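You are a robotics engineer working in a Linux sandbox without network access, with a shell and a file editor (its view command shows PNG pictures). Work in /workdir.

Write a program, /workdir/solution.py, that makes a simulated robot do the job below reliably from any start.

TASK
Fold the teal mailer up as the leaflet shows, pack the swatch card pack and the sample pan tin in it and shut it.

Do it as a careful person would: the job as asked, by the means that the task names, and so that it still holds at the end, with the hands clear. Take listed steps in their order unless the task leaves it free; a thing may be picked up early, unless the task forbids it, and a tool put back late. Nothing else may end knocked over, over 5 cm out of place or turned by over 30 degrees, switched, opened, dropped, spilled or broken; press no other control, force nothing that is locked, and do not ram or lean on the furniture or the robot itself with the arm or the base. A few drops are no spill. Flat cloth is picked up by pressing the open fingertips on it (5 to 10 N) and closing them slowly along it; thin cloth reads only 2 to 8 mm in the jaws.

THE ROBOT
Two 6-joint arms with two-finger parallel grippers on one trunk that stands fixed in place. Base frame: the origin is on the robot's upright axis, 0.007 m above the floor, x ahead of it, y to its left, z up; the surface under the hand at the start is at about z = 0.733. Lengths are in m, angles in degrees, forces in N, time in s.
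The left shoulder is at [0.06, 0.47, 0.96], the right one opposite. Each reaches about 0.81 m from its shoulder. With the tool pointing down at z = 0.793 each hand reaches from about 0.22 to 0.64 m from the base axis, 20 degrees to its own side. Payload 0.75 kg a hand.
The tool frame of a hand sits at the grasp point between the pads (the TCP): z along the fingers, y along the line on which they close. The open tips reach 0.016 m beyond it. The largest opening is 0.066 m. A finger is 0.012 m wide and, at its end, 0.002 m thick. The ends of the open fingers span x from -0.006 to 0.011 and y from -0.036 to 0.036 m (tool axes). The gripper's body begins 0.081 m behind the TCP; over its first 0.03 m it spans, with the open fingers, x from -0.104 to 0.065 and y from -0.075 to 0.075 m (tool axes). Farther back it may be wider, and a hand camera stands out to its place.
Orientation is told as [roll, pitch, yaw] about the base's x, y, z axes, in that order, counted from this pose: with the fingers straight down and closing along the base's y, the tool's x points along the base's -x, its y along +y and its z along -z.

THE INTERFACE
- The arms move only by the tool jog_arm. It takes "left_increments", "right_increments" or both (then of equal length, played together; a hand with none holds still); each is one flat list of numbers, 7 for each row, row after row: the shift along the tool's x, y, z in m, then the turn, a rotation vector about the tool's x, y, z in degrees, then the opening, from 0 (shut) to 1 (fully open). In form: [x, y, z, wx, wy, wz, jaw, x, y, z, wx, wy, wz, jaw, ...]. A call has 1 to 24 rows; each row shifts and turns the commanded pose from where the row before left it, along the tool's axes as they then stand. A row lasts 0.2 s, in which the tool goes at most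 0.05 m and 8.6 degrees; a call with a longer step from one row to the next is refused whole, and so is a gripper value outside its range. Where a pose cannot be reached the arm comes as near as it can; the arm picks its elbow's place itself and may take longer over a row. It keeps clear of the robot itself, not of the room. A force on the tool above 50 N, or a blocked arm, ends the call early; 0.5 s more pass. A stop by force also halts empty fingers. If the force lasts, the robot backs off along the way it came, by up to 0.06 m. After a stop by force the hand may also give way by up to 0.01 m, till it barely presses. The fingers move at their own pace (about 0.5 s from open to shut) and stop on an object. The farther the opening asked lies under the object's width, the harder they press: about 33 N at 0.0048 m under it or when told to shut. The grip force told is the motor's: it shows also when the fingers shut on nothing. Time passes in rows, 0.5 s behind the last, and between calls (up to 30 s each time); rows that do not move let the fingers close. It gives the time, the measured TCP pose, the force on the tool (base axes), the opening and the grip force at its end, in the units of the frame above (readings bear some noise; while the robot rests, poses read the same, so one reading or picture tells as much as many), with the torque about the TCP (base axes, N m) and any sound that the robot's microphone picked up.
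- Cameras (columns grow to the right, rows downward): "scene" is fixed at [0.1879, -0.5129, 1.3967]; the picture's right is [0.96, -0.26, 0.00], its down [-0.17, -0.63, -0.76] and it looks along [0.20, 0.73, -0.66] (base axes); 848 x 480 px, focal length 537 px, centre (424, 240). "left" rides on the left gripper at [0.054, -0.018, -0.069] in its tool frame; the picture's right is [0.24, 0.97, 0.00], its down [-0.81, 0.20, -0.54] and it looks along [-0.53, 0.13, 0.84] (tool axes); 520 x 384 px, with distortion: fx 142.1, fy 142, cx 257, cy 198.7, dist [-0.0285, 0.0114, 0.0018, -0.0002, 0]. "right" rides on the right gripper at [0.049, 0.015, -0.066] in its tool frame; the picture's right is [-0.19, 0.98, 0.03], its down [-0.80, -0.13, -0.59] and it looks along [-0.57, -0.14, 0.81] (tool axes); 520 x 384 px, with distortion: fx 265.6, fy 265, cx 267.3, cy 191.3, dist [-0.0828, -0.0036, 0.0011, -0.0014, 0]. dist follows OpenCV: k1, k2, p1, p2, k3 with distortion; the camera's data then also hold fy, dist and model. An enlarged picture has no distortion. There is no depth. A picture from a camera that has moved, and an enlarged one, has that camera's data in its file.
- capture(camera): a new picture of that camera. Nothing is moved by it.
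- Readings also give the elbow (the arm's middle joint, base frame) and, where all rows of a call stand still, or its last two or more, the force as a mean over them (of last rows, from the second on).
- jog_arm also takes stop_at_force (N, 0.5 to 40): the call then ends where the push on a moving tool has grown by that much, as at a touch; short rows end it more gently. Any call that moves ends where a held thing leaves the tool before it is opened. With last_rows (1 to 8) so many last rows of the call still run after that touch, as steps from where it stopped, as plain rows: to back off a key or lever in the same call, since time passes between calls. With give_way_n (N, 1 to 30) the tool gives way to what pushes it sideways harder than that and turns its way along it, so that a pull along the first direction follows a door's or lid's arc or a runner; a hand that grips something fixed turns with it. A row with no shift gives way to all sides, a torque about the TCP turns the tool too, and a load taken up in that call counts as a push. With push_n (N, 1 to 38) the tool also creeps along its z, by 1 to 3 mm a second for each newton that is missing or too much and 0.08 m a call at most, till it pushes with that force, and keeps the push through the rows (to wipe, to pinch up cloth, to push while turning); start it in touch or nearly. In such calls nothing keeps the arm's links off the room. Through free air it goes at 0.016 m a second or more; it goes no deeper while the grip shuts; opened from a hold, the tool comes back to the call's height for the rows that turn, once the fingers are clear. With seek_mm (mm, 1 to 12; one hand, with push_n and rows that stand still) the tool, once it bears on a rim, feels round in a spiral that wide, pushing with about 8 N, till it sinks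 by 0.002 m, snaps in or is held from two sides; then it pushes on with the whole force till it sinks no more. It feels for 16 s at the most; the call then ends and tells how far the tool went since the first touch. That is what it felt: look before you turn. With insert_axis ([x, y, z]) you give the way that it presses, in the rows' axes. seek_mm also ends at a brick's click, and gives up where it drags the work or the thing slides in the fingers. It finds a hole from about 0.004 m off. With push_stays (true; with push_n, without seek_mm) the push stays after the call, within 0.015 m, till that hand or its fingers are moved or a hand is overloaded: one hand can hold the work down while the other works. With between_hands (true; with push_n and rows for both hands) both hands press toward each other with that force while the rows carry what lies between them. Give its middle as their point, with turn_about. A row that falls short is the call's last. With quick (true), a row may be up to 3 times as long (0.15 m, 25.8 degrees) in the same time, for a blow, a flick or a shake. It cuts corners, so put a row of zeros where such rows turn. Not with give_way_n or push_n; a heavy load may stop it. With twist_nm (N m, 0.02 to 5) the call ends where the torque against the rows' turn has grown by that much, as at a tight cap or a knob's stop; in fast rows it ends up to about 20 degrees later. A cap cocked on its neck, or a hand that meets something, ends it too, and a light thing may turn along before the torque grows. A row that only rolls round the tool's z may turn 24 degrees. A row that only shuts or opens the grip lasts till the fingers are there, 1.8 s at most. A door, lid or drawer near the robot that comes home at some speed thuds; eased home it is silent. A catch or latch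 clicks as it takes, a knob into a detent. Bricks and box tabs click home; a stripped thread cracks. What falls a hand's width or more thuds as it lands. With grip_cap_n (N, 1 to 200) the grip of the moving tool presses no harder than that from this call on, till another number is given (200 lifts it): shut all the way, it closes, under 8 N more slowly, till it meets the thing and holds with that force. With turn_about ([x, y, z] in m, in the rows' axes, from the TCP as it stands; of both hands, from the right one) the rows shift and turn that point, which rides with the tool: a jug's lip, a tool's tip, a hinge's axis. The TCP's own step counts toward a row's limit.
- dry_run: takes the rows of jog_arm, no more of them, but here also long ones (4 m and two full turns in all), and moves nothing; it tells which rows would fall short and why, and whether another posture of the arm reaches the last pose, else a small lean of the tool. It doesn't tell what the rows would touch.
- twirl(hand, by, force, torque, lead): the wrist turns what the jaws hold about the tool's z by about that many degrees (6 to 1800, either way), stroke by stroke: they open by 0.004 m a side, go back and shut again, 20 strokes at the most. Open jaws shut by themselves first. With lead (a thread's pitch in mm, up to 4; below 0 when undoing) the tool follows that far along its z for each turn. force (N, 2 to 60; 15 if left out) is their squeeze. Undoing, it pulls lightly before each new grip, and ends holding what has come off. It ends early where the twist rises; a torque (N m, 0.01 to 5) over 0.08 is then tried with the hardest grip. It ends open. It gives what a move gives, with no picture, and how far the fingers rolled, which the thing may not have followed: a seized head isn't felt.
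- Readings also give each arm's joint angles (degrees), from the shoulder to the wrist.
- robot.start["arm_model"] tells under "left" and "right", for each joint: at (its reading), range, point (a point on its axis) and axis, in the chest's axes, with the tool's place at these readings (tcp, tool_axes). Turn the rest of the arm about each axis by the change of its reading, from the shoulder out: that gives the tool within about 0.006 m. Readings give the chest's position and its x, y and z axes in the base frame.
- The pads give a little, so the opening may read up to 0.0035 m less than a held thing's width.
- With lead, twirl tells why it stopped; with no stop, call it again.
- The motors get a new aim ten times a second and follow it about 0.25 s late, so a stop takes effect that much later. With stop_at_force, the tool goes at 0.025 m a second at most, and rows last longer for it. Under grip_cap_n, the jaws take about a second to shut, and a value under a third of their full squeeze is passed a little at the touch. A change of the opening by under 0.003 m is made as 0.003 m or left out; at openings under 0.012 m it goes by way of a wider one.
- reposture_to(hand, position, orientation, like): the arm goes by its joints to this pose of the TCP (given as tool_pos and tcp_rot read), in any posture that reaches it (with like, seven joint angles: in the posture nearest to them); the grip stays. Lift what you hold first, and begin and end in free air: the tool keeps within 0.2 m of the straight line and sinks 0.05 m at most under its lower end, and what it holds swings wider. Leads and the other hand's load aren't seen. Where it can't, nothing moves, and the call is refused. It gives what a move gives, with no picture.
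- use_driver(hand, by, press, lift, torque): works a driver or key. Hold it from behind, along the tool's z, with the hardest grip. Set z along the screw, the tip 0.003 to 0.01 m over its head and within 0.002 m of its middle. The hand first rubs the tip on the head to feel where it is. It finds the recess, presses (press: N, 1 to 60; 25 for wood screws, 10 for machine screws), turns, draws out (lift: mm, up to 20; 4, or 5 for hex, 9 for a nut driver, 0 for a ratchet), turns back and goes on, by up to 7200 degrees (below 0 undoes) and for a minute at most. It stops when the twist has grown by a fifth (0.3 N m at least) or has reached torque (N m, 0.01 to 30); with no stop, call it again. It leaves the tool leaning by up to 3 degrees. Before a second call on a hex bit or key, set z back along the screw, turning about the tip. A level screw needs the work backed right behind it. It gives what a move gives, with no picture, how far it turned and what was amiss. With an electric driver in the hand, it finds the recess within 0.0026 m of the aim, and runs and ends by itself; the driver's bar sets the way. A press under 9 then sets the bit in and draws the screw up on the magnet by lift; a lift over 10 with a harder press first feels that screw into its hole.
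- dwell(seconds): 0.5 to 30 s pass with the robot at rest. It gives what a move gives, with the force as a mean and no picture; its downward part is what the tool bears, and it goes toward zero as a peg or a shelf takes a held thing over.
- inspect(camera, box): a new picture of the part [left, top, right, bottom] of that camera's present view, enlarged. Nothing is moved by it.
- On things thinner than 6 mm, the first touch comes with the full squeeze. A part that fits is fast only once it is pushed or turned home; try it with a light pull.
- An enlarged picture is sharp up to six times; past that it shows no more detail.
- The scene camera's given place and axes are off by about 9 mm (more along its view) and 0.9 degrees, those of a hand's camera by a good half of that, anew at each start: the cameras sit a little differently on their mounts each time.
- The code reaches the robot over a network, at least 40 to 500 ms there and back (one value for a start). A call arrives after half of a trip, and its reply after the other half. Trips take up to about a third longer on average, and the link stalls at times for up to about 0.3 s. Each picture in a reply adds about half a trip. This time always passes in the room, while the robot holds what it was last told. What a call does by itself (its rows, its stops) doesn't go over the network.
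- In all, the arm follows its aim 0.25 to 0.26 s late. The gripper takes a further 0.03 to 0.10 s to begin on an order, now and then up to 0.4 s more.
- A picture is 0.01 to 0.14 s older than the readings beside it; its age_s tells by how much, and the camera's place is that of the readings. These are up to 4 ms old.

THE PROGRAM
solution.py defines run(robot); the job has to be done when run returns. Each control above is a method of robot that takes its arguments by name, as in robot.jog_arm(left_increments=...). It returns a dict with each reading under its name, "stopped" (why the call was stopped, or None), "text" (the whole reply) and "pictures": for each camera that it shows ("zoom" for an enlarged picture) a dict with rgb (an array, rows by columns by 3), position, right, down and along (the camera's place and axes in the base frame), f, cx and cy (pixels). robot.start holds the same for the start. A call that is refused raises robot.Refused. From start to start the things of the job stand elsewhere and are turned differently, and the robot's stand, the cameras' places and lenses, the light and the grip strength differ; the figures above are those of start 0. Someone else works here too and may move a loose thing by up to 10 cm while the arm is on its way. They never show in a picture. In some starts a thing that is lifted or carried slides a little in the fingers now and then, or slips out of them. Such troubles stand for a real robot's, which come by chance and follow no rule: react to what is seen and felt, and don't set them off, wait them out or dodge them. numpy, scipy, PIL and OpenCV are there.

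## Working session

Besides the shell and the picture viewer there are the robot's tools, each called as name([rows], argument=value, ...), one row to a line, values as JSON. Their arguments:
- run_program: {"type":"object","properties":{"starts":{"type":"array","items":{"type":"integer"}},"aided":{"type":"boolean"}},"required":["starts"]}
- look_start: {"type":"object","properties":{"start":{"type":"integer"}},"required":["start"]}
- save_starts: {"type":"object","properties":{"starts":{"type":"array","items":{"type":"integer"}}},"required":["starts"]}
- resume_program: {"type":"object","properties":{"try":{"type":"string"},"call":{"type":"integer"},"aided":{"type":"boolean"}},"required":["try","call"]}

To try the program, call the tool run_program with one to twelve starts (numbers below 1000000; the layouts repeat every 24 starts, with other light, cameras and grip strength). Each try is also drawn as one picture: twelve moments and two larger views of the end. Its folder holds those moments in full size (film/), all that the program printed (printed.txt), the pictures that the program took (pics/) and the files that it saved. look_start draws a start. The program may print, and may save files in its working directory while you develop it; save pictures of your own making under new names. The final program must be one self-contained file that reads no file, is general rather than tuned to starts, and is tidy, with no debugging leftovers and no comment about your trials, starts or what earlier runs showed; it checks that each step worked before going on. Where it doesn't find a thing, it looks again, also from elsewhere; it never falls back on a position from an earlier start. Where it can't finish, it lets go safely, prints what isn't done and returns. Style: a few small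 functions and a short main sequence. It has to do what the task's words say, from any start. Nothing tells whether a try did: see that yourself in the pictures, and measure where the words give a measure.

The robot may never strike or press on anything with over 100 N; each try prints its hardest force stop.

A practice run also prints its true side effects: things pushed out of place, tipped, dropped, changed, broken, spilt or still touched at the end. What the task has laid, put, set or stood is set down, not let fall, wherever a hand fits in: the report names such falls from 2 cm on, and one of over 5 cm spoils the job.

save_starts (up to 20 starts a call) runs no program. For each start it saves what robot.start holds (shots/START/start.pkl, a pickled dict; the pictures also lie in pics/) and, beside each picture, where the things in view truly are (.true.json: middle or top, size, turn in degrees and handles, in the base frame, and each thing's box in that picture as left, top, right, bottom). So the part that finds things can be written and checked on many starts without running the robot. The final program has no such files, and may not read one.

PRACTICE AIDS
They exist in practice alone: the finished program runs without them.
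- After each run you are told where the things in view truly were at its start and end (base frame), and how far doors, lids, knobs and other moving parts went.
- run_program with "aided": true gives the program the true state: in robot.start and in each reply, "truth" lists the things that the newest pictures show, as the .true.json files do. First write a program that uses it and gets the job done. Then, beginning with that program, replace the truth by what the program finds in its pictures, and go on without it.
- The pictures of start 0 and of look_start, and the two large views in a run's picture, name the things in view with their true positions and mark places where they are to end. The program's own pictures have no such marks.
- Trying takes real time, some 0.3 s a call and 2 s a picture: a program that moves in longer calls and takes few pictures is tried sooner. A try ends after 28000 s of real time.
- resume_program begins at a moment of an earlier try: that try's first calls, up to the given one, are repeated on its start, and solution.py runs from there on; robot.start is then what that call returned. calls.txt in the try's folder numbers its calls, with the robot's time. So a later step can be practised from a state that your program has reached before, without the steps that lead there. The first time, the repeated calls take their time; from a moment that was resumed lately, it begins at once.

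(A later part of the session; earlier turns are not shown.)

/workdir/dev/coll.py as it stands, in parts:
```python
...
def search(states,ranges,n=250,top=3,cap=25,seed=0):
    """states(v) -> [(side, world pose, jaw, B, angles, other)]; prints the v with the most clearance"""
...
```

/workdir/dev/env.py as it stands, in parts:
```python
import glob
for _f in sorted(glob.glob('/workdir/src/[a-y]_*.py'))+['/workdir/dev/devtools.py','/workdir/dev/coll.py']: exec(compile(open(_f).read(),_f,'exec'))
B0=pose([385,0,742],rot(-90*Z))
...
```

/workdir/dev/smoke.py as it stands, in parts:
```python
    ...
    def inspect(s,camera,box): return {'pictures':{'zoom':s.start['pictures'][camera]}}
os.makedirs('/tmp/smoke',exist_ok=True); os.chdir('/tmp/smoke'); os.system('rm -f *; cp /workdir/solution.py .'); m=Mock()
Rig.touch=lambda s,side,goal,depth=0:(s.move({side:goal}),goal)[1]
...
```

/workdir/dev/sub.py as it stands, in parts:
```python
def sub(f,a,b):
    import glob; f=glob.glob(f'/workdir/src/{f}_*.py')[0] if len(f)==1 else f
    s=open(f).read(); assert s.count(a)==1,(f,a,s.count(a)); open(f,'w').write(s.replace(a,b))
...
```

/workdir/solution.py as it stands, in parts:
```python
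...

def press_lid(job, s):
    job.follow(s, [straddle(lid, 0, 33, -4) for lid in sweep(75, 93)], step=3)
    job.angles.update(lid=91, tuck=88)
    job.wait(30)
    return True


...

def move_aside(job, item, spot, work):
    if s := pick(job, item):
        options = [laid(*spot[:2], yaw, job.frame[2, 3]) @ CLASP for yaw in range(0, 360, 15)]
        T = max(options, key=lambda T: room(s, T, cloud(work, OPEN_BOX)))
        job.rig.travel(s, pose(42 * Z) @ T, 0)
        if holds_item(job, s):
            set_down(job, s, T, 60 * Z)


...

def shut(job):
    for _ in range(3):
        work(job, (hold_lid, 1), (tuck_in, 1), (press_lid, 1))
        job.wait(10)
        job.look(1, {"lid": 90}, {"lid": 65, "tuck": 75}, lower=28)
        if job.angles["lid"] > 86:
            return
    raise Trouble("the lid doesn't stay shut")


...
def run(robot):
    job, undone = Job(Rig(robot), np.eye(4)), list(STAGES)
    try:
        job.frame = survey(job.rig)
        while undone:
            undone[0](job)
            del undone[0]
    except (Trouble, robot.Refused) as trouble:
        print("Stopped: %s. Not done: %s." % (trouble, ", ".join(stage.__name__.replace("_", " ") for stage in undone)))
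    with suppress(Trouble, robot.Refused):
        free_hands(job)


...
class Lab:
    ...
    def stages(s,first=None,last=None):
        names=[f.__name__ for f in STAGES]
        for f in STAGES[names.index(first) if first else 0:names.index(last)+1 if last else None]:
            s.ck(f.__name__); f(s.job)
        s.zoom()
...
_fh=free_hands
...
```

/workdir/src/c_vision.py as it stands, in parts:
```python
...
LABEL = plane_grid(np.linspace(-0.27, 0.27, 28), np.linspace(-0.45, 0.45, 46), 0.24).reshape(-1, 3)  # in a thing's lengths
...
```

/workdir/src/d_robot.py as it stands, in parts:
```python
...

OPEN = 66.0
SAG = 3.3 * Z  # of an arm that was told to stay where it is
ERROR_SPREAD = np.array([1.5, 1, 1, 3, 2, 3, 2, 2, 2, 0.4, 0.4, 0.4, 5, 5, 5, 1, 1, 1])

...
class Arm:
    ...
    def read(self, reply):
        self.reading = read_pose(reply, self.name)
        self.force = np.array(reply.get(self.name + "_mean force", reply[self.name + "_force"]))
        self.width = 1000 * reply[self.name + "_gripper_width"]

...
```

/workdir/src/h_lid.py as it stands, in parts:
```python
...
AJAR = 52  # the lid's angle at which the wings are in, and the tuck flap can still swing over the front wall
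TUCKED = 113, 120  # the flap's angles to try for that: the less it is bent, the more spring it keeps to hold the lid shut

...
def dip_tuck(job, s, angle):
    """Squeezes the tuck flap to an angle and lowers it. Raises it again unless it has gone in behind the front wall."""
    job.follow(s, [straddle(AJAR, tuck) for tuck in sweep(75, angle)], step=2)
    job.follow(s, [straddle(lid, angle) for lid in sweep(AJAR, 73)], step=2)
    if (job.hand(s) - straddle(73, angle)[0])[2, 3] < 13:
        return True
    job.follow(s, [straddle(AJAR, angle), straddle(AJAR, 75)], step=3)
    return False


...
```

```bash
cd /workdir; sed -i 's/^TUCKED = 113, 120 /TUCKED = 111, 116, 122 /; s/\[2, 3\] < 13:/[2, 3] < 12:/' src/h_lid.py; cat src/f_walls.py src/g_sides.py src/i_items.py
```

```text
# ---------------------------------------------------------------- the front and back walls

END = {"front": -1, "back": 1}


def ear_grip(wall, angle, ear, slant, flip):
    """The hand's pose with a wall's ear between its fingers, which slant in from the ear's top corner."""
    R = tool([-cos(slant), -END[wall] * sin(slant), 0], flip * Z)
    name = wall + " ear", 1
    return panel_poses({wall: angle, name: ear})[name] @ tip([98, END[wall] * 90, CARD / 2], R)


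def lift_ear(job, s, wall):
    """Bends a flat ear up by its edge, so that a finger fits under it."""
    lift_edge(job, s, np.array([80, END[wall] * 76, CARD / 2]), 47)
    job.shift(s, [15, 0, 3], [28, 0, 7], step=4)
    job.look(s, {(wall + " ear", s): 20})


def start_wall(job, s, wall):
    """Lifts a wall's ear off the table, pinches it and raises the wall by it."""
    def grip(a, ear):
        return ear_grip(wall, a, ear, slant, 1)

    y, (slant, angle, ear) = END[wall] * 90, {"back": (15, 79, 28), "front": (8, 60, 56)}[wall]
    lift_ear(job, s, wall)
    R = grip(0, 50)[:3, :3]
    job.travel(s, tip([137, y, 40], R, -20), 40)
    job.settle(s, tip([137, y, 5], R, -20))
    job.follow(s, [(tip([80 + r * cos(a), y, CARD / 2 + r * sin(a)], R, -jaw / 2), jaw)
                   for a, r, jaw in ((4, 40, 40), (15, 36, 36), (25, 30, 30), (35, 24, 24), (45, 18, 20))], step=5)
    job.go(s, [grip(0, 50)] * 3, 0)
    job.go(s, [grip(a, np.interp(a, [10, angle], [50, ear])) for a in sweep(0, angle)], step=5, turn=3)
    job.wait(20)
    job.go(s, [grip(0.8 * angle, 15 + ear / 2), grip(0.57 * angle, 30)], step=5, turn=3)
    job.grip(s, 20)
    job.go(s, grip(0.57 * angle, 30) @ pose(-50 * Z))
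    job.look(s, {wall: 0.53 * angle, (wall + " ear", s): 27})
    return job.angles[wall] > 20


def overbend_wall(job, s, wall, angle=155):
    """Cranks a raised wall over to an angle by its ear and holds it there, so that its crease takes a set."""
    def grip(a):
        return ear_grip(wall, a, np.interp(a, [now, max(105, now + 5), 130], [ear, -5, -22]), 37, -END[wall])

    now, ear = job.angles[wall], job.angles[wall + " ear", s]
    job.travel(s, grip(now) @ pose(-50 * Z), 24)
    job.settle(s, grip(now))
    job.grip(s, 0)
    job.go(s, [grip(a) for a in sweep(now, 120)], step=5, turn=3)
    job.go(s, [grip(a) for a in sweep(120, angle)], step=5, turn=3)
    job.wait(30)
    job.go(s, grip(angle))
    job.go(s, [grip(a) for a in sweep(angle, 105)] + [ear_grip(wall, 90, -8, 37, -END[wall])], step=5, turn=3)
    job.grip(s, 24)
    job.go(s, ear_grip(wall, 90, -8, 37, -END[wall]) @ pose(-50 * Z))
    job.look(s, {wall: 85, (wall + " ear", s): -4, (wall + " ear", -s): -10})
    return job.angles[wall] > 76


# ---------------------------------------------------------------- the ears and the side walls

def fold_ear(job, s, wall, angle=145):
    """Sweeps an ear of an upright wall round to an angle with a fingertip, and holds it there."""
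    def at(turn, gap=0.0, out=38):
        poses = panel_poses({wall: job.angles[wall], (wall + " ear", 1): turn})
        azimuth = 4 if e < 0 else np.interp(turn, [0, 100], [0, -22])
        return tip(carry(poses[wall + " ear", 1], [80 + out, e * 84, -gap]), lean(52, azimuth, 15 * e))

    e, now = END[wall], job.angles[wall + " ear", s]
    job.travel(s, at(now, 18, 70) @ pose(-20 * Z), 0)
    job.go(s, at(now, 18))
    job.go(s, [at(turn, 2) for turn in sweep(now, angle)], step=8)
    job.wait(25)
    job.go(s, [at(turn, 2) for turn in sweep(angle, 55)], step=8)
    job.go(s, at(55, 2) @ pose(-45 * Z))
    job.look(s, {wall: 78, (wall + " ear", s): 85})
    return job.angles[wall + " ear", s] > 76


def stand_back_wall(job, s):
    """Pushes the back wall upright from behind."""
    def at(angle, gap=0.0):
        return tip(carry(panel_poses({"back": angle})["back"], [70, 98, -gap]), lean(64, 16, 190))

    job.travel(s, at(70, 22) @ pose(-75 * Z), 0)
    job.go(s, at(70, 22))
    job.go(s, [at(75), at(92), at(70, 22)], step=5)
    job.go(s, at(70, 22) @ pose(-75 * Z))
    job.look(s, {"back": 84})
    return job.angles["back"] > 78


def astride(x, z, tilt=0, jaw=0, y=0):
    """The hand over a side wall, leaning away from the lid, with its inner fingertip at x and z."""
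    return tip([x, y, z], rot((30 - 0.6 * max(tilt, 0)) * X) @ lean(tilt), jaw / 2)


def raise_side(job, s):
    """Lifts a side flap by its edge and, once the finger is under it, pushes it up till its outer wall stands."""
    def under(turn, radius):
        return tip([83.3 + radius * cos(turn), -27, CARD / 2 + radius * sin(turn)], lean(50), -OPEN / 2)

    lift_edge(job, s, np.array([148.1, -27, CARD / 2]), 54.9)
    job.go(s, [under(20, 98)] * 2, turn=3)
    if job.rig.arms[s].lag() < 7:  # else the fingertip still bears on the edge, which will now stay off the table
        job.go(s, [under(turn, np.interp(turn, [20, 40, 80, 108], [99, 104, 104, 98])) for turn in sweep(22, 108, 4)], step=5)
        job.wait(20)
        job.go(s, [under(turn, 98) for turn in (90, 70, 43)], step=8)
    job.go(s, under(36, 155), step=8)
    job.look(s, {("outer", s): 50, ("top", s): 16, ("inner", s): 5}, {("outer", s): 5, ("top", s): 5, ("inner", s): 10})
    return job.angles["outer", s] > 35


def crease_top(job, s):
    """Stands a raised outer wall up and folds the strip along its top over."""
    job.travel(s, astride(190, 60, 47), 0)
    job.settle(s, astride(150, 40, 47))
    job.go(s, [astride(83.3 + 70.6 * cos(a), CARD / 2 + 70.6 * sin(a), 47) for a in sweep(40, 92)], step=4)
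    job.go(s, [astride(x, z, 47) for x, z in ((76, 70), (70, 67), (68, 60), (68, 53))], step=2)
    job.wait(20)
    job.go(s, [astride(x, z, 47) for x, z in ((72, 70), (100, 72), (145, 50))], step=5)


def roll_inner(job, s):
    """Holds the outer wall up with one finger and rolls the inner wall down with the other, till its tab meets the base."""
    def rolled(angle):
        x, z = 77.5 - 46 * cos(angle) - 1.5 * sin(angle), 61.5 - 46 * sin(angle) + 1.5 * cos(angle)
        tilt = np.interp(angle, [-55, -20, 0, 50], [58, 35, 25, 0])
        jaw = min((86 - x) / cos(tilt), OPEN)
        return astride(x, z, tilt, jaw, -tilt / 6), jaw

    first = rolled(-55)[0]
    job.follow(s, [(pose(offset) @ first, OPEN) for offset in ([62, 0, 0], [40, 0, -4], [20, 0, -1], [0, 0, 0])], step=5)
    job.follow(s, [rolled(angle) for angle in sweep(-55, 76)], step=3)
    job.go(s, [astride(79, 17)] * 3, 0, step=2)


def latch_inner(job, s):
    """Pinches a rolled wall shut at its foot and draws its tab down into the slot."""
    for _ in range(4):
        job.go(s, astride(78, 11), 24, step=2)
        job.go(s, [astride(79, 11), astride(79, 11)])
        job.go(s, [astride(80, 11)] * 4, 0)
        if job.grip(s, 0) < 10.5:
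            break
    job.grip(s, 0, grip_cap_n=6)
    height = job.hand(s)[2, 3]
    for _ in range(6):
        job.shift(s, -4 * Z, step=2)
        if job.rig.clicked or job.hand(s)[2, 3] < min(height - 4, 9):
            break
    job.go(s, astride(80, 11), step=4)
    job.grip(s, 30, grip_cap_n=200)
    job.shift(s, 70 * Z)


def is_rolled(job, s):
    job.look(s, {("outer", s): 90, ("top", s): 86, ("inner", s): 93, "back": 88}, {("outer", s): 52, ("top", s): 50, ("inner", s): 62})
    return job.angles["outer", s] > 80


def press_top(job, s):
    """Presses a rolled wall's tab right home, with the fingertips across the wall's top."""
    T = tip([78, 0, 61], rot(20 * Z) @ rot(28 * X) @ lean(0, 0, -90))
    job.travel(s, pose([40, -10, 40]) @ T, 0)
    job.settle(s, pose(9 * Z) @ T)
    job.go(s, [pose([2, 0, -15]) @ T] * 4, step=3)
    job.go(s, pose(25 * Z) @ T)


def roll_side(job, s):
    """Rolls a raised side flap over the ears, till its tab is heard and seen to be home."""
    job.rig.clicked = False
    crease_top(job, s)
    roll_inner(job, s)
    latch_inner(job, s)
    for presses in range(4):
        if not is_rolled(job, s):
            return False
        if presses and job.rig.clicked or presses == 3:
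            break
        press_top(job, s)
    for name in ("outer", "top", "inner", "front ear", "back ear"):
        job.angles[name, s] = 90
        del job.play[name, s]
    job.play.update(front=1.5, back=1.5)
    return True


# ---------------------------------------------------------------- the things to pack

CLASP = tip([0, 2, 5], rot(17 * X) @ tool(-Z, X))  # the hand round a thing's long sides, in the thing's frame


def room(s, T, mailer, jaw=OPEN):
    """How much a hand has to spare on its way down to a pose, at the robot and at these points of the mailer."""
    def spare(T):
        points = carry(inv(T), mailer)[:, None]
        return min(slack(s, T, jaw), np.maximum(boxes[:, 0] - points, points - boxes[:, 1]).max(2).min())

    boxes = hand_boxes(jaw)[0][2:]
    return min(spare(pose(z * Z) @ T) for z in (0, 35, 70))


def best_clasp(place, mailer):
    """(room, side, pose) of the best way to take a thing that lies at this pose."""
    options = [(s, place @ laid(0, 0, turn, 0) @ CLASP) for s in (1, -1) for turn in (0, 180)]
    return max(((room(s, T, mailer), s, T) for s, T in options), key=lambda option: option[0])


def push(job, item):
    """Pushes a thing that can't be taken where it lies toward the middle of the nearer arm's reach."""
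    def stroke(heading, tilt, turn, gap):
        frame = laid(x, y, heading, job.frame[2, 3])
        behind = abs(frame[:3, 0] @ item.pose[:3, :2]) @ [0.34, 0.5] * item.length
        ends = [frame @ tip([along - behind, 0, 19], rot(tilt * Y) @ rot(turn * Z) @ DOWN) for along in (-gap, 45)]
        return min(gap / 2 - 2, *(room(s, T, mailer, 0) for T in ends)) - tilt / 10, *ends

    rig, mailer, (x, y, _) = job.rig, mailer_of(job), place_of(item.pose)
    s = 1 if y < 0 else -1
    headings = atan2(-330 * s - y, 400 - x) + np.array([0, 15, -15, 30, -30, 45, -45])
    options = product(headings, (0, 15, 26, 36, 44), (90, -90), (14, 9, 6, 4, 2, 0, -4))
    _, first, last = max((stroke(*option) for option in options), key=lambda way: way[0])
    rig.travel(s, pose(30 * Z) @ first @ pose(-50 * Z), 0, parked(s))
    rig.settle(s, pose(14 * Z) @ first)
    rig.touch(s, first, 1.5)
    way = (last - first)[:3, 3]
    rig.move({s: [pose(offset) @ rig.arms[s].aim for offset in (way, 0.85 * way + 4 * Z, way + 50 * Z)]}, step=5)


def mailer_of(job):
    return cloud(job.frame, job.angles)


def pick(job, item):
    """Lifts a thing by its long sides. Gives the hand's side, or None if it has to be looked for anew."""
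    rig = job.rig
    spare, s, T = best_clasp(item.pose, mailer_of(job))
    if spare < 0:
        return push(job, item)
    rig.travel(s, pose(70 * Z) @ T, OPEN, parked(s))
    rig.settle(s, pose(35 * Z) @ T)
    seen = fit_item(rig.look(s), [place_of(item.pose)], job.frame[2, 3])
    if seen.match > 0.45 and norm(seen.pose - item.pose) < 12:
        T = job.origin = seen.pose @ inv(item.pose) @ T
        rig.move({s: [pose(20 * Z) @ T, T]}, step=5)
        job.grip(s, 0, grip_cap_n=14)
        if not 34 < job.grip(s, 0) < 58:
            job.grip(s, OPEN, grip_cap_n=200)
    rig.move({s: pose(42 * Z) @ T}, step=8)
    return s if holds_item(job, s) else None


def holds_item(job, s):
    return job.rig.arms[s].jaw == 0 and job.rig.arms[s].width > 34


def set_down(job, s, T, way_up):
    job.rig.move({s: [pose(-Z) @ T] * 2}, step=5)
    job.grip(s, job.rig.arms[s].width + 9)
    job.rig.move({s: pose(way_up) @ T}, step=8, grip_cap_n=200)


def shove(job, s, start, end):
    """Pushes a thing along the mailer's floor, away from the hand's side."""
    def at(x, z):
        return pose([x, 2, z]) @ CLASP
    job.go(s, at(start, 75), 0)
    job.go(s, [at(start, 5), at(end, 5), at(end + 5, 5), at(end + 5, 80)], step=5)


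def put_in(job, s, packed):
    """Sets the thing in a hand down in the mailer, beside those at these x."""
    width = job.rig.arms[s].width + 1
    T = pose([np.copysign(47 - width / 2, -s * packed[0] if packed else -1), 4, CARD]) @ CLASP
    job.shift(s, 45 * Z, step=12)
    job.rig.travel(s, job.world(s, pose([100, -12, 85]) @ T)[0], 0, job.world(s, pose([270, -20, 100]) @ T)[0])
    job.go(s, pose([0, -12, 80]) @ T, step=12)
    job.settle(s, pose(68 * Z) @ T)
    if holds_item(job, s):
        set_down(job, s, job.world(s, T)[0], [-8, 0, 80])
        if not packed:
            shove(job, s, width - 33, width - 62)
    job.shift(s, [30, -17, 10], [190, -17, 30])


def look_for_items(job):
    for offset in (0, 70, -60, 150):
        views = job.look_round(offset=offset)
        if len(job.items) == 2:
            return views
    raise Trouble("one of the things to pack wasn't found")


def pack_items(job):
    """Packs things till both are seen to lie in the mailer."""
    for _ in range(8):
        look_for_items(job)
        places = [place_of(inv(job.frame) @ item.pose) for item in job.items]
        outside = [item for item, (x, y, _) in zip(job.items, places) if abs(x) > 80 or abs(y) > 50]
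        if not outside:
            return True
        job.look(1)
        job.rig.travel(1, parked(1), OPEN)
        if s := pick(job, max(outside, key=lambda item: item.length)):
            put_in(job, s, [x for x, y, _ in places if abs(x) <= 80 and abs(y) <= 50])
    return False
```

```bash
cd /workdir; cat src/a_geom.py; sed -n '1,112p' src/b_model.py; sed -n '1,104p;137,172p;213,278p' src/c_vision.py
```

```text
import re
from collections import namedtuple
from contextlib import suppress
from functools import cache
from itertools import product, takewhile

import cv2
import numpy as np
from scipy.optimize import least_squares
from scipy.spatial.transform import Rotation

# ---------------------------------------------------------------- geometry (mm and degrees throughout)

X, Y, Z = np.eye(3)
DOWN = np.diag([-1.0, 1.0, -1.0])
inv, norm = np.linalg.inv, np.linalg.norm


def unit(v):
    return np.asarray(v, float) / max(norm(v), 1e-12)


def cos(deg):
    return np.cos(np.radians(deg))


def sin(deg):
    return np.sin(np.radians(deg))


def atan2(y, x):
    return np.degrees(np.arctan2(y, x))


def wrap(deg, period=360):
    return (deg + period / 2) % period - period / 2


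def rot(vector):
    """Rotation matrix of a rotation vector."""
    return cv2.Rodrigues(np.radians(np.asarray(vector, float)))[0]


def rotvec(R):
    return np.degrees(Rotation.from_matrix(R).as_rotvec())


def pose(p=(0, 0, 0), R=None):
    T = np.eye(4)
    T[:3, 3] = p
    if R is not None:
        T[:3, :3] = R
    return T


def nudge(six):
    """Pose of a shift and a rotation vector."""
    return pose(six[:3], rot(six[3:6]))


def laid(x, y, yaw, z):
    """Pose of a thing that lies on the table."""
    return pose([x, y, z], rot(yaw * Z))


def place_of(T):
    return np.array([*T[:2, 3], atan2(T[1, 0], T[0, 0])])


def carry(T, points):
    return np.asarray(points, float) @ T[:3, :3].T + T[:3, 3]


def blend(A, B, s):
    return pose(A[:3, 3] + s * (B[:3, 3] - A[:3, 3]), A[:3, :3] @ rot(s * rotvec(A[:3, :3].T @ B[:3, :3])))


# ---------------------------------------------------------------- the arms' kinematics

UPPER_ARM, FOREARM, WRIST_TO_TCP = np.array([59.55, 0, 300]), 300.0, 199.7
FLANGE = np.array([[0, 0, 1.0], [0, 1, 0], [-1, 0, 0]])


def shoulder(side):
    """side is +1 for the right arm and -1 for the left one."""
    return np.array([60.0, -470.0 * side, 960.0])


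def forward(side, q):
    R = rot(side * q[0] * Z) @ rot(q[1] * Y)
    elbow = shoulder(side) + R @ UPPER_ARM
    R = R @ rot((q[2] - 90) * Y)
    wrist = elbow + R[:, 0] * FOREARM
    R = R @ rot(side * q[3] * X) @ rot(q[4] * Y) @ rot(side * q[5] * X)
    return pose(wrist + R[:, 0] * WRIST_TO_TCP, R @ FLANGE)


def inverse(side, T):
    d = T[:3, 3] - T[:3, 2] * WRIST_TO_TCP - shoulder(side)
    upper = norm(UPPER_ARM)
    span = min(norm(d), upper + FOREARM - 1e-3)
    at_shoulder, at_wrist = (np.degrees(np.arccos((a * a + span * span - b * b) / (2 * a * span)))
                             for a, b in ((upper, FOREARM), (FOREARM, upper)))
    heading, rise = atan2(d[1], d[0]), atan2(d[2], norm(d[:2]))
    lean, dip = 90 - rise - at_shoulder - atan2(UPPER_ARM[0], UPPER_ARM[2]), at_wrist - rise
    R = (rot(heading * Z) @ rot(dip * Y)).T @ T[:3, :3] @ FLANGE.T
    return np.array([side * heading, lean, dip + 90 - lean, side * atan2(R[1, 0], -R[2, 0]),
                     atan2(norm(R[1:, 0]), R[0, 0]), side * atan2(R[0, 1], R[0, 2])])


def read_pose(reply, name):
    R = Rotation.from_euler("xyz", reply[name + "_tcp_rot"], degrees=True).as_matrix()
    return pose(1000 * np.array(reply[name + "_tool_pos"]), R @ DOWN)


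# ---------------------------------------------------------------- the mailer: x to its right, y to its lid, z up

CARD = 3.0


def build_panels():
    """name -> (parent, a point of the crease, the way out from it, outline), all on the flat blank."""
    def both(half):
        return half + [(-x, y) for x, y in half[::-1]]

    ear = [(80, 54.8), (124, 54.8), (127, 58), (127, 92), (102, 106.5), (80, 107.8)]
    wing = [(72, 113), (80, 114), (90, 118.5), (100, 127), (110, 138.5), (120.5, 153.5), (120.5, 185.5), (72, 202.7)]
    tuck = [(67.3, 209.3), (67.3, 242), (65.8, 249.7), (61.4, 256.1), (55, 260.5), (47.3, 262)]
    panels = {
        "base": (None, (0, 0), (0, 0), both([(83.3, -51.5), (83.3, 51.5)])),
        "front": ("base", (0, -51.5), (0, -1), both([(4, -99), (9, -103), (11, -109.3), (80, -109.3), (80, -51.5)])),
        "back": ("base", (0, 51.5), (0, 1), both([(80, 51.5), (80, 109.4)])),
        "lid": ("back", (0, 109.4), (0, 1), both([(72, 109.4), (72, 209.3)])),
        "tuck": ("lid", (0, 209.3), (0, 1), both(tuck)),
    }
    for s in (1, -1):
        for name, parent, x, outline in (
                ("front ear", "front", 80, [(x, -y) for x, y in ear[::-1]]),
                ("back ear", "back", 80, ear),
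                ("wing", "lid", 72, wing),
                ("outer", "base", 83.3, [(83.3, -52.8), (141.3, -52.8), (141.3, 52.8), (83.3, 52.8)]),
                ("top", ("outer", s), 141.3, [(141.3, -48.7), (148.1, -48.5), (148.1, 48.5), (141.3, 48.7)]),
                ("inner", ("top", s), 148.1, [(148.1, -48.5), (203, -45.7), (203, 45.7), (148.1, 48.5)])):
            panels[name, s] = (parent, (s * x, 0), (s, 0), [(s * u, v) for u, v in outline[::s]])
    return {name: (parent, np.array([*at, CARD / 2]), np.array([*out, 0.0]), np.array(outline, float))
            for name, (parent, at, out, outline) in panels.items()}


PANELS = build_panels()


def panel_poses(angles):
    """Where each panel of the flat blank is carried to in the mailer's frame, for these crease angles."""
    poses = {}
    for name, (parent, at, out, _) in PANELS.items():
        R = rot(angles.get(name, 0) * np.array([out[1], -out[0], 0]))
        poses[name] = poses[parent] @ pose(at - R @ at, R) if parent else np.eye(4)
    return poses


def inside(outline, points):
    x, y = points[..., :1], points[..., 1:2]
    (x0, y0), (x1, y1) = outline.T, np.roll(outline, -1, 0).T
    return (((y0 > y) != (y1 > y)) & (x < x0 + (y - y0) * (x1 - x0) / (y1 - y0 + 1e-12))).sum(-1) % 2 == 1


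def on_blank(points):
    return np.any([inside(outline, points) for *_, outline in PANELS.values()], 0)


def rim_samples(outline, pitch):
    """Points along an anticlockwise outline, with their outward normals."""
    points, normals = [], []
    for a, b in zip(outline, np.roll(outline, -1, 0)):
        count = int(norm(b - a) / pitch)
        for k in range(count):
            points.append([*(a + (b - a) * (k + 0.5) / count), 0])
            normals.append(unit([b[1] - a[1], a[0] - b[0], 0]))
    return np.array(points), np.array(normals)


def blank_rim():
    points, normals = map(np.vstack, zip(*(rim_samples(outline, 5) for *_, outline in PANELS.values())))
    free = ~on_blank(points + 6 * normals) & ~((abs(points[:, 0]) > 200) & (abs(points[:, 1]) < 14))
    return points[free] + CARD * Z, normals[free]


RIM, RIM_NORMALS = blank_rim()


def draw_blank():
    """The flat blank in cells of a quarter mm: 0 beside it, else the number of the panel."""
    cells = np.zeros((2200, 2200), np.uint8)
    for k, (*_, outline) in enumerate(PANELS.values()):
        cv2.fillPoly(cells, [np.int32(4 * outline[:, ::-1] + 1100.5)], k + 1)
    return cells


BLANK = draw_blank()


def panel_at(points):
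    i, j = np.clip(4 * points.T[:2] + 1100.5, 0, 2199).astype(int)
    return BLANK[i, j].T


EDGE_PANELS, EDGE_POINTS, EDGE_NORMALS = map(np.array, zip(*(
    (k, point + z * Z, normal) for z in (0, CARD) for k, (*_, outline) in enumerate(PANELS.values())
    for point, normal in zip(*rim_samples(outline, 5)))))
CORNER_PANELS, CORNERS = map(np.array, zip(*(
    (k, (*corner, CARD / 2)) for k, (*_, outline) in enumerate(PANELS.values())
    for a, b in zip(outline, np.roll(outline, -1, 0)) for corner in np.linspace(a, b, 1 + int(norm(b - a) / 35), endpoint=False))))


def fold(poses, panels, points):
    """Carries points of the flat blank along with their panels."""
    return np.einsum("nij,nj->ni", poses[panels, :3, :3], points) + poses[panels, :3, 3]


def stack(frame, angles):
    return frame @ np.array(list(panel_poses(angles).values()))


def cloud(frame, angles, inset=0):
    """Points along the edges of all panels."""
    return fold(stack(frame, angles), EDGE_PANELS[::5], (EDGE_POINTS - inset * EDGE_NORMALS)[::5])

# ---------------------------------------------------------------- pictures

class View:
    """A picture with its lens model and the camera's pose."""

    def __init__(self, picture):
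        self.lens = picture
        u, _, v = np.linalg.svd(np.c_[picture["right"], picture["down"], picture["along"]])
        self.told = self.pose = pose(1000 * np.array(picture["position"]), u @ v)
        self.rgb = cv2.GaussianBlur(picture["rgb"].astype(np.float32), (0, 0), 0.8)
        red, cyan = self.rgb[..., 0], self.rgb[..., 1:].mean(2)
        self.teal = (cyan - red) / (cyan + 15) > 0.2
        self.dark = (self.rgb.max(2) < 70) & ~self.teal
        bright = self.rgb.max(2)
        drab = np.uint8((2 * bright - self.rgb.min(2) < 0.6 * np.percentile(bright[::4, ::4], 90)) & ~self.teal)
        self.robot = cv2.dilate(cv2.erode(drab, np.ones((7, 7))), np.ones((11, 11))) > 0
        self.card = np.where(self.robot, 0, np.where(self.teal, 1, -1)).astype(np.float32)  # yes, no or hidden
        self.size = np.array(self.teal.shape[::-1])

    def pixels(self, local):
        """Pixels of points in the camera's frame, and which of them are in the picture."""
        nearest = norm(local[:, :2], axis=1) * self.lens["f"] / (0.62 * norm(self.size)) + 1  # of what is in view
        xy = local[:, :2] / np.maximum(local[:, 2], nearest)[:, None]
        seen = local[:, 2] > nearest
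        if "dist" in self.lens:
            k1, k2, p1, p2, _ = self.lens["dist"]
            x, y = xy.T
            r2 = x * x + y * y
            seen &= r2 < 4
            gain = 1 + k1 * r2 + k2 * r2 ** 2
            xy = np.c_[x * gain + 2 * p1 * x * y + p2 * (r2 + 2 * x * x),
                       y * gain + 2 * p2 * x * y + p1 * (r2 + 2 * y * y)]
        uv = xy * [self.lens["f"], self.lens.get("fy", self.lens["f"])] + [self.lens["cx"] - 0.5, self.lens["cy"] - 0.5]
        return uv, seen & (uv > 3).all(1) & (uv < self.size - 4).all(1)

    def project(self, points):
        return self.pixels(carry(inv(self.pose), points))

    def sample(self, image, uv, seen):
        """The image's values at these pixels, and zero where they aren't seen."""
        u, v = np.where(seen[:, None], uv + 0.5, 0).astype(int).T
        return (image[v, u].T * seen).T

    def evidence(self):
        """+1 on teal card, -1 on anything else, 0 where the robot may be in the way."""
        return np.where(self.teal, 1.0, np.where(self.dark, 0.0, -1.0))

    def profiles(self, local, tangents, normals, reach):
        """Colours across model edges (camera frame): pixels, image normals, offsets, colours, which are seen."""
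        uv, seen = self.pixels(local)
        along = self.pixels(local + tangents)[0] - uv
        across = np.c_[along[:, 1], -along[:, 0]] / (norm(along, axis=1, keepdims=True) + 1e-9)
        across *= np.sign(((self.pixels(local + normals)[0] - uv) * across).sum(1))[:, None]
        offsets = np.arange(-reach, reach + 0.1, 0.5)
        grid = np.clip(uv[:, None] + across[:, None] * offsets[:, None], -10, 2000).astype(np.float32)
        colours = cv2.remap(self.rgb, grid[..., 0], grid[..., 1], cv2.INTER_LINEAR, borderMode=cv2.BORDER_REPLICATE)
        return uv, across, offsets, colours, seen


def plane_grid(xs, ys, z):
    x, y = np.meshgrid(xs, ys, indexing="ij")
    return np.stack([x, y, np.full(x.shape, z)], -1).astype(float)


def match_rim(view, blank, reach):
    """Finds the flat blank's rim (blank: its pose in the camera's frame) within reach pixels of where it should be."""
    turn = blank[:3, :3].T
    uv, across, offsets, colours, found = view.profiles(
        carry(blank, RIM), np.cross(Z, RIM_NORMALS) @ turn, RIM_NORMALS @ turn, reach + 5)
    around = (cv2.dilate(view.teal.astype(np.uint8), np.ones((21, 21))) > 0) & ~view.teal & ~view.dark
    teal, table = np.median(view.rgb[view.teal][::7], 0), unit(np.median(view.rgb[around][::3], 0))
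    axis = teal - table * (teal @ table)
    level = colours @ axis / (axis @ teal)
    drop = level[:, :-2] - level[:, 2:]
    rows, k = np.arange(len(RIM)), 8 + drop[:, 8:-8].argmax(1)
    window = np.arange(-5, 6)
    weight = np.maximum(drop[rows[:, None], k[:, None] + window] - 0.3 * drop[rows, k][:, None], 0)
    shift = offsets[k + 1] + 0.5 * (weight @ window) / (weight.sum(1) + 1e-9)
    found &= (level[rows, k - 7] > 0.4) & (level[rows, k + 9] < 0.25) & (colours[rows, k + 9].max(1) > 80)
    return found, (uv + across * shift[:, None])[found], across[found]


def fit_blank(view, blank, slack):
    """Pose of the flat blank in the camera's frame with its covariance, from a guess up to slack degrees off."""
    if view.teal.sum() < 1500:
        return None
    guess = inv(view.pose) @ blank
    probes = carry(guess, np.vstack([RIM[::2] + d * RIM_NORMALS[::2] for d in (-18, -6, 6, 18)]))
    expected, evidence = np.where(on_blank(carry(inv(guess), probes)), 1, -1), view.evidence()

    def agreement(turn):
        uv, seen = view.pixels(probes @ turn.T)
        return (view.sample(evidence, uv, seen) * expected - 0.5 * seen).sum()

    steps = np.arange(-slack, slack + 0.1, max(1.0, slack / 7))
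    fit = pose(R=max((rot([a, b, 0]) for a in steps for b in steps), key=agreement)) @ guess
    for reach in (12, 8, 4, 2):
        found, uv, across = match_rim(view, fit, reach)
        if found.sum() < 70:
            return None
        result = least_squares(lambda v: ((view.pixels(carry(nudge(v) @ fit, RIM[found]))[0] - uv) * across).sum(1),
                               np.zeros(6), loss="cauchy", f_scale=reach / 4, max_nfev=12)
        fit = nudge(result.x) @ fit
    if np.median(abs(result.fun)) > 0.45:


def climb(score, v, free, steps):
    """Raises a score by stepping the free entries of v."""
    best = score(v)
    for step in steps:
        before = None
        while best != before:
            before = best
            for change in np.vstack([step * np.eye(len(v))[free], -step * np.eye(len(v))[free]]):
                if (value := score(v + change)) > best:
                    best, v = value, v + change
    return v


def search_mailer(views, angles, guesses, table):
    """The mailer's rough pose: the one, from the best of some guesses (x, y, yaw), that covers the teal in the pictures."""
    def score(v):
        return sum(coverage(view, carry(inv(view.pose) @ laid(*v, table), corners)) / view.lens["f"] ** 2 for view in views)

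    corners = fold(stack(np.eye(4), angles), CORNER_PANELS, CORNERS)
    best = sorted(guesses, key=score)[-15:]
    return laid(*max((climb(score, np.array(v, float), range(3), (16, 8, 4, 2, 1)) for v in best), key=score), table)


def track_mailer(views, frame, angles):
    """The pose, near a given one, at which the mailer is teal within its edges and not around them."""
    def score(v):
        return sum(view.sample(view.card, *view.project(carry(laid(*v, frame[2, 3]), points))) for view in views) @ signs

    within, around = (np.vstack([cloud(np.eye(4), angles, sign * inset) for inset in (3, 7, 12)]) for sign in (1, -1))
    around = around[(around[:, 2] < 5) & ~on_blank(around)]
    points, signs = np.vstack([within, around]), np.r_[np.ones(len(within)), -np.ones(len(around))]
    best = sorted(place_of(frame) + list(product((-18, 0, 18), (-18, 0, 18), (-10, 0, 10))), key=score)[-6:]
    return laid(*max((climb(score, v, range(3), (8, 4, 2, 1, 0.5)) for v in best), key=score), frame[2, 3])




LABEL = plane_grid(np.linspace(-0.27, 0.27, 28), np.linspace(-0.45, 0.45, 46), 0.24).reshape(-1, 3)  # in a thing's lengths
PAINTS = np.array([(240, 240, 235), (70, 150, 215), (85, 85, 220), (243, 230, 95), (243, 185, 95), (235, 90, 120), (238, 85, 70)])
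LABEL_COLOURS = PAINTS[np.where(abs(LABEL[:, 0] - 0.12) < 0.12, np.floor(LABEL[:, 1] / 0.146 + 4).astype(int) % 7, 0)]
Item = namedtuple("Item", "match pose length")


def fit_item(view, guesses, table):
    """Fits the label, with its row of paint swatches, that the things to pack bear; guesses are (x, y, yaw)."""
    def match(v):
        colours = view.sample(view.rgb, *view.project(carry(laid(*v[:3], table), LABEL * v[3])))
        hues = [c / (c.max(1, keepdims=True) + 15) for c in (colours, LABEL_COLOURS)]
        seen, known = (unit((hue - hue.mean(0)).ravel()) for hue in hues)
        return seen @ known - ((v[3] - 74) / 70) ** 2

    v = climb(match, max((np.r_[guess, 74] for guess in guesses), key=match), range(4), (6, 3, 1.5, 0.7))
    return Item(match(v), laid(*v[:3], table), v[3])


def find_items(views, table):
    """The two things to pack, as far as they are seen."""
    grid, found, items = plane_grid(np.arange(150, 800, 3), np.arange(-700, 700, 3), table + 18), [], []
    for view in views:
        red, green, blue = view.sample(view.rgb, *view.project(grid.reshape(-1, 3))).T.reshape(3, *grid.shape[:2])
        blueness = cv2.blur(blue - np.maximum(red, green), (3, 3))
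        peaks = (blueness == cv2.dilate(blueness, np.ones((21, 21)))) & (blueness > 12)
        for spot in grid[peaks][np.argsort(-blueness[peaks])[:6]]:
            found.append(fit_item(view, [(*(spot - rot(yaw * Z) @ [9, -16, 0])[:2], yaw) for yaw in range(0, 360, 15)], table))
    for item in sorted(found, key=lambda item: -item.match):
        if item.match > 0.65 and all(norm((item.pose - other.pose)[:2, 3]) > 35 for other in items):
            items.append(item)
    return items[:2]


CELL = 8
TABLE_GRID = plane_grid(np.arange(0, 900, CELL), np.arange(-760, 760, CELL), 0)


def cells(points):
    return tuple(np.clip((points[..., :2] - TABLE_GRID[0, 0, :2]) / CELL + 0.5, 0, np.array(TABLE_GRID.shape[:2]) - 1).astype(int).T)


def distance_to(marked):
    """How far each cell of the table's grid is from the marked cells, or from a list of points."""
    grid = np.ones(TABLE_GRID.shape[:2], np.uint8)
    grid[marked if marked.dtype == bool else cells(marked)] = 0
    return CELL * cv2.distanceTransform(grid, cv2.DIST_L2, 5)


def table_top(views, table, covered):
    """The cells that look like the table round the covered cells, and join up with those."""
    near, votes = distance_to(covered).ravel(), np.zeros(covered.size)
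    for view in views:
        uv, seen = view.project(TABLE_GRID.reshape(-1, 3) + table * Z)
        seen &= ~view.sample(view.robot, uv, seen)
        colour, ring = np.log(view.sample(view.rgb, uv, seen) + 10), seen & (near > 10) & (near < 70)
        if ring.sum() > 60:
            off = colour - np.median(colour[ring], 0)
            votes += seen * np.where((off.std(1) < 0.06) & (abs(off.mean(1)) < 0.28), 1, -1.2)
    top = cv2.medianBlur(np.uint8((votes > 0) | (near < 17)).reshape(covered.shape), 5)
    parts = cv2.connectedComponents(top)[1]
    return np.isin(parts, parts[covered])
```

```bash
cd /workdir; cp -r src src_073; cat > /tmp/e.py <<'E'
exec(open('dev/sub.py').read())
import re,glob
def within(f,name,old,new):
    p=glob.glob(f'src/{f}_*.py')[0]; s=open(p).read()
    m=re.search(rf'^def {name}\(.*?(?=^\S|\Z)',s[:],re.S|re.M)
    i=m.start(); j=re.search(r'\n\n\n|\Z',s[i:]).start()+i
    body=s[i:j]; parts=re.split(r'(""".*?""")',body,flags=re.S)
    parts=[t if t.startswith('"""') else re.sub(rf'\b{old}\b',new,t) for t in parts]
    open(p,'w').write(s[:i]+''.join(parts)+s[j:])
within('c','fit_blank','slack','doubt'); sub('c','up to slack degrees','up to doubt degrees')
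within('k','plan','work','place'); within('k','move_aside','work','place'); within('k','set_out','work','place')
within('a','inverse','lean','pitch'); within('b','draw_blank','cells','numbers'); within('c','table_top','near','apart')
s=open('src/d_robot.py').read().replace('742','TABLE').replace('OPEN = 66.0\n',"OPEN = 66.0\nTABLE = 742  # a first guess at the table's height, which the survey then measures\n"); open('src/d_robot.py','w').write(s)
s=open('src/a_geom.py').read()
open('src/a_geom.py','w').write('''"""Folds the teal mailer, packs the card pack and the tin in it and shuts it.

The arms and cameras are first calibrated on the flat blank, which is then slid to where both hands reach it.
One hand holds the mailer while the other bends a crease, farther than it is to stay, since card springs back.
After each fold a jointed model of the mailer is fitted to a picture; a fold that hasn't taken is done again.
"""
'''+s)
sub('m','except (Trouble, robot.Refused) as trouble','except (Trouble, robot.Refused, ValueError) as trouble')
sub('h','def press_lid(job, s):\n','def press_lid(job, s):\n    """Presses the lid down and holds it till its crease has taken a set."""\n')
sub('m','def shut(job):\n','def shut(job):\n    """Shuts the lid, till it is seen from the side to stay down."""\n')
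s=open('src/c_vision.py').read()
s=re.sub(r'\n+LABEL = plane','\n\n\n# ---------------------------------------------------------------- finding the things to pack and the free table\n\nLABEL = plane',s)
open('src/c_vision.py','w').write(s)
E
python /tmp/e.py; diff -r src_073 src | grep '^>' | cut -c1-150 | head -50
cat > final.sh <<'E'
#!/bin/bash
python - <<'P'
import glob,re,ast
s='\n\n\n'.join(open(f).read().strip('\n') for f in sorted(glob.glob('/workdir/src/[a-y]_*.py')))+'\n'
s=re.sub(r'\n{4,}','\n\n\n',s); open('/workdir/solution.py','w').write(s)
t=ast.parse(s)
used={n.id for n in ast.walk(t) if isinstance(n,ast.Name) and isinstance(n.ctx,ast.Load)}|{n.attr for n in ast.walk(t) if isinstance(n,ast.Attribute) and isinstance(n.ctx,ast.Load)}
defs={n.name for n in ast.walk(t) if isinstance(n,(ast.FunctionDef,ast.ClassDef))}|{n.id for n in ast.walk(t) if isinstance(n,ast.Name) and isinstance(n.ctx,ast.Store)}|{a.asname or a.name for n in ast.walk(t) if isinstance(n,(ast.Import,ast.ImportFrom)) for a in n.names}|{n.arg for n in ast.walk(t) if isinstance(n,ast.arg)}
import builtins
print('unused',defs-used,'undefined',{n.id for n in ast.walk(t) if isinstance(n,ast.Name)}-defs-set(dir(builtins)),'lines',s.count('\n'),'longest',max(map(len,s.split('\n'))))
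P
E
chmod +x final.sh; ./mk.sh <<'E' 2>&1 | tail -3
def run(robot):
    L=Lab(robot); L.stages(); _fh(L.job)
E
./final.sh
```

```text
> """Folds the teal mailer, packs the card pack and the tin in it and shuts it.
> 
> The arms and cameras are first calibrated on the flat blank, which is then slid to where both hands reach it.
> One hand holds the mailer while the other bends a crease, farther than it is to stay, since card springs back.
> After each fold a jointed model of the mailer is fitted to a picture; a fold that hasn't taken is done again.
> """
>     pitch, dip = 90 - rise - at_shoulder - atan2(UPPER_ARM[0], UPPER_ARM[2]), at_wrist - rise
>     return np.array([side * heading, pitch, dip + 90 - pitch, side * atan2(R[1, 0], -R[2, 0]),
>     numbers = np.zeros((2200, 2200), np.uint8)
>         cv2.fillPoly(numbers, [np.int32(4 * outline[:, ::-1] + 1100.5)], k + 1)
>     return numbers
> def fit_blank(view, blank, doubt):
>     """Pose of the flat blank in the camera's frame with its covariance, from a guess up to doubt degrees off."""
>     steps = np.arange(-doubt, doubt + 0.1, max(1.0, doubt / 7))
> # ---------------------------------------------------------------- finding the things to pack and the free table
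>     apart, votes = distance_to(covered).ravel(), np.zeros(covered.size)
>         colour, ring = np.log(view.sample(view.rgb, uv, seen) + 10), seen & (apart > 10) & (apart < 70)
>     top = cv2.medianBlur(np.uint8((votes > 0) | (apart < 17)).reshape(covered.shape), 5)
> TABLE = 742  # a first guess at the table's height, which the survey then measures
>         blank = search_mailer(views, {}, product(range(260, 570, 40), range(-320, 330, 40), range(0, 360, 15)), TABLE)
>         views = rig.overview(TABLE, (1, -1), offset)
>     """Presses the lid down and holds it till its crease has taken a set."""
>     def weigh(place, path):
>         away = distance_to(np.vstack([swept, carry(place, LOW_HANDS)]))
>             if away[cells(carry(item.pose, 1.2 * item.length * LABEL))].min() < 8 or hemmed(item, place):
>         return cost, path, place, moves
>     def hemmed(item, place):
>         return best_clasp(item.pose, cloud(place, OPEN_BOX))[0] < 4 < best_clasp(item.pose, cloud(place, {}))[0]
>         place = laid(385 if inland[cells(np.array([330, y]))] > 45 else 398, y, -90, job.frame[2, 3])
>         goal = max((pose(-back * X) @ place for back in range(0, 86, 5)), key=lambda T: min(leaflet[cells(carry(T, rim))].min(), 16))
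>         options += [weigh(place, route(job.frame, middle, goal)) for middle in middles]
> def move_aside(job, item, spot, place):
>         T = max(options, key=lambda T: room(s, T, cloud(place, OPEN_BOX)))
>         path, place, moves = plan(job, table_top(views, job.frame[2, 3], covered))
>             move_aside(job, *moves[0], place)
>     """Shuts the lid, till it is seen from the side to stay down."""
>     except (Trouble, robot.Refused, ValueError) as trouble:
smoke ok 524
unused {'_', '__init__', 'run'} undefined {'trouble'} lines 1630 longest 140
```

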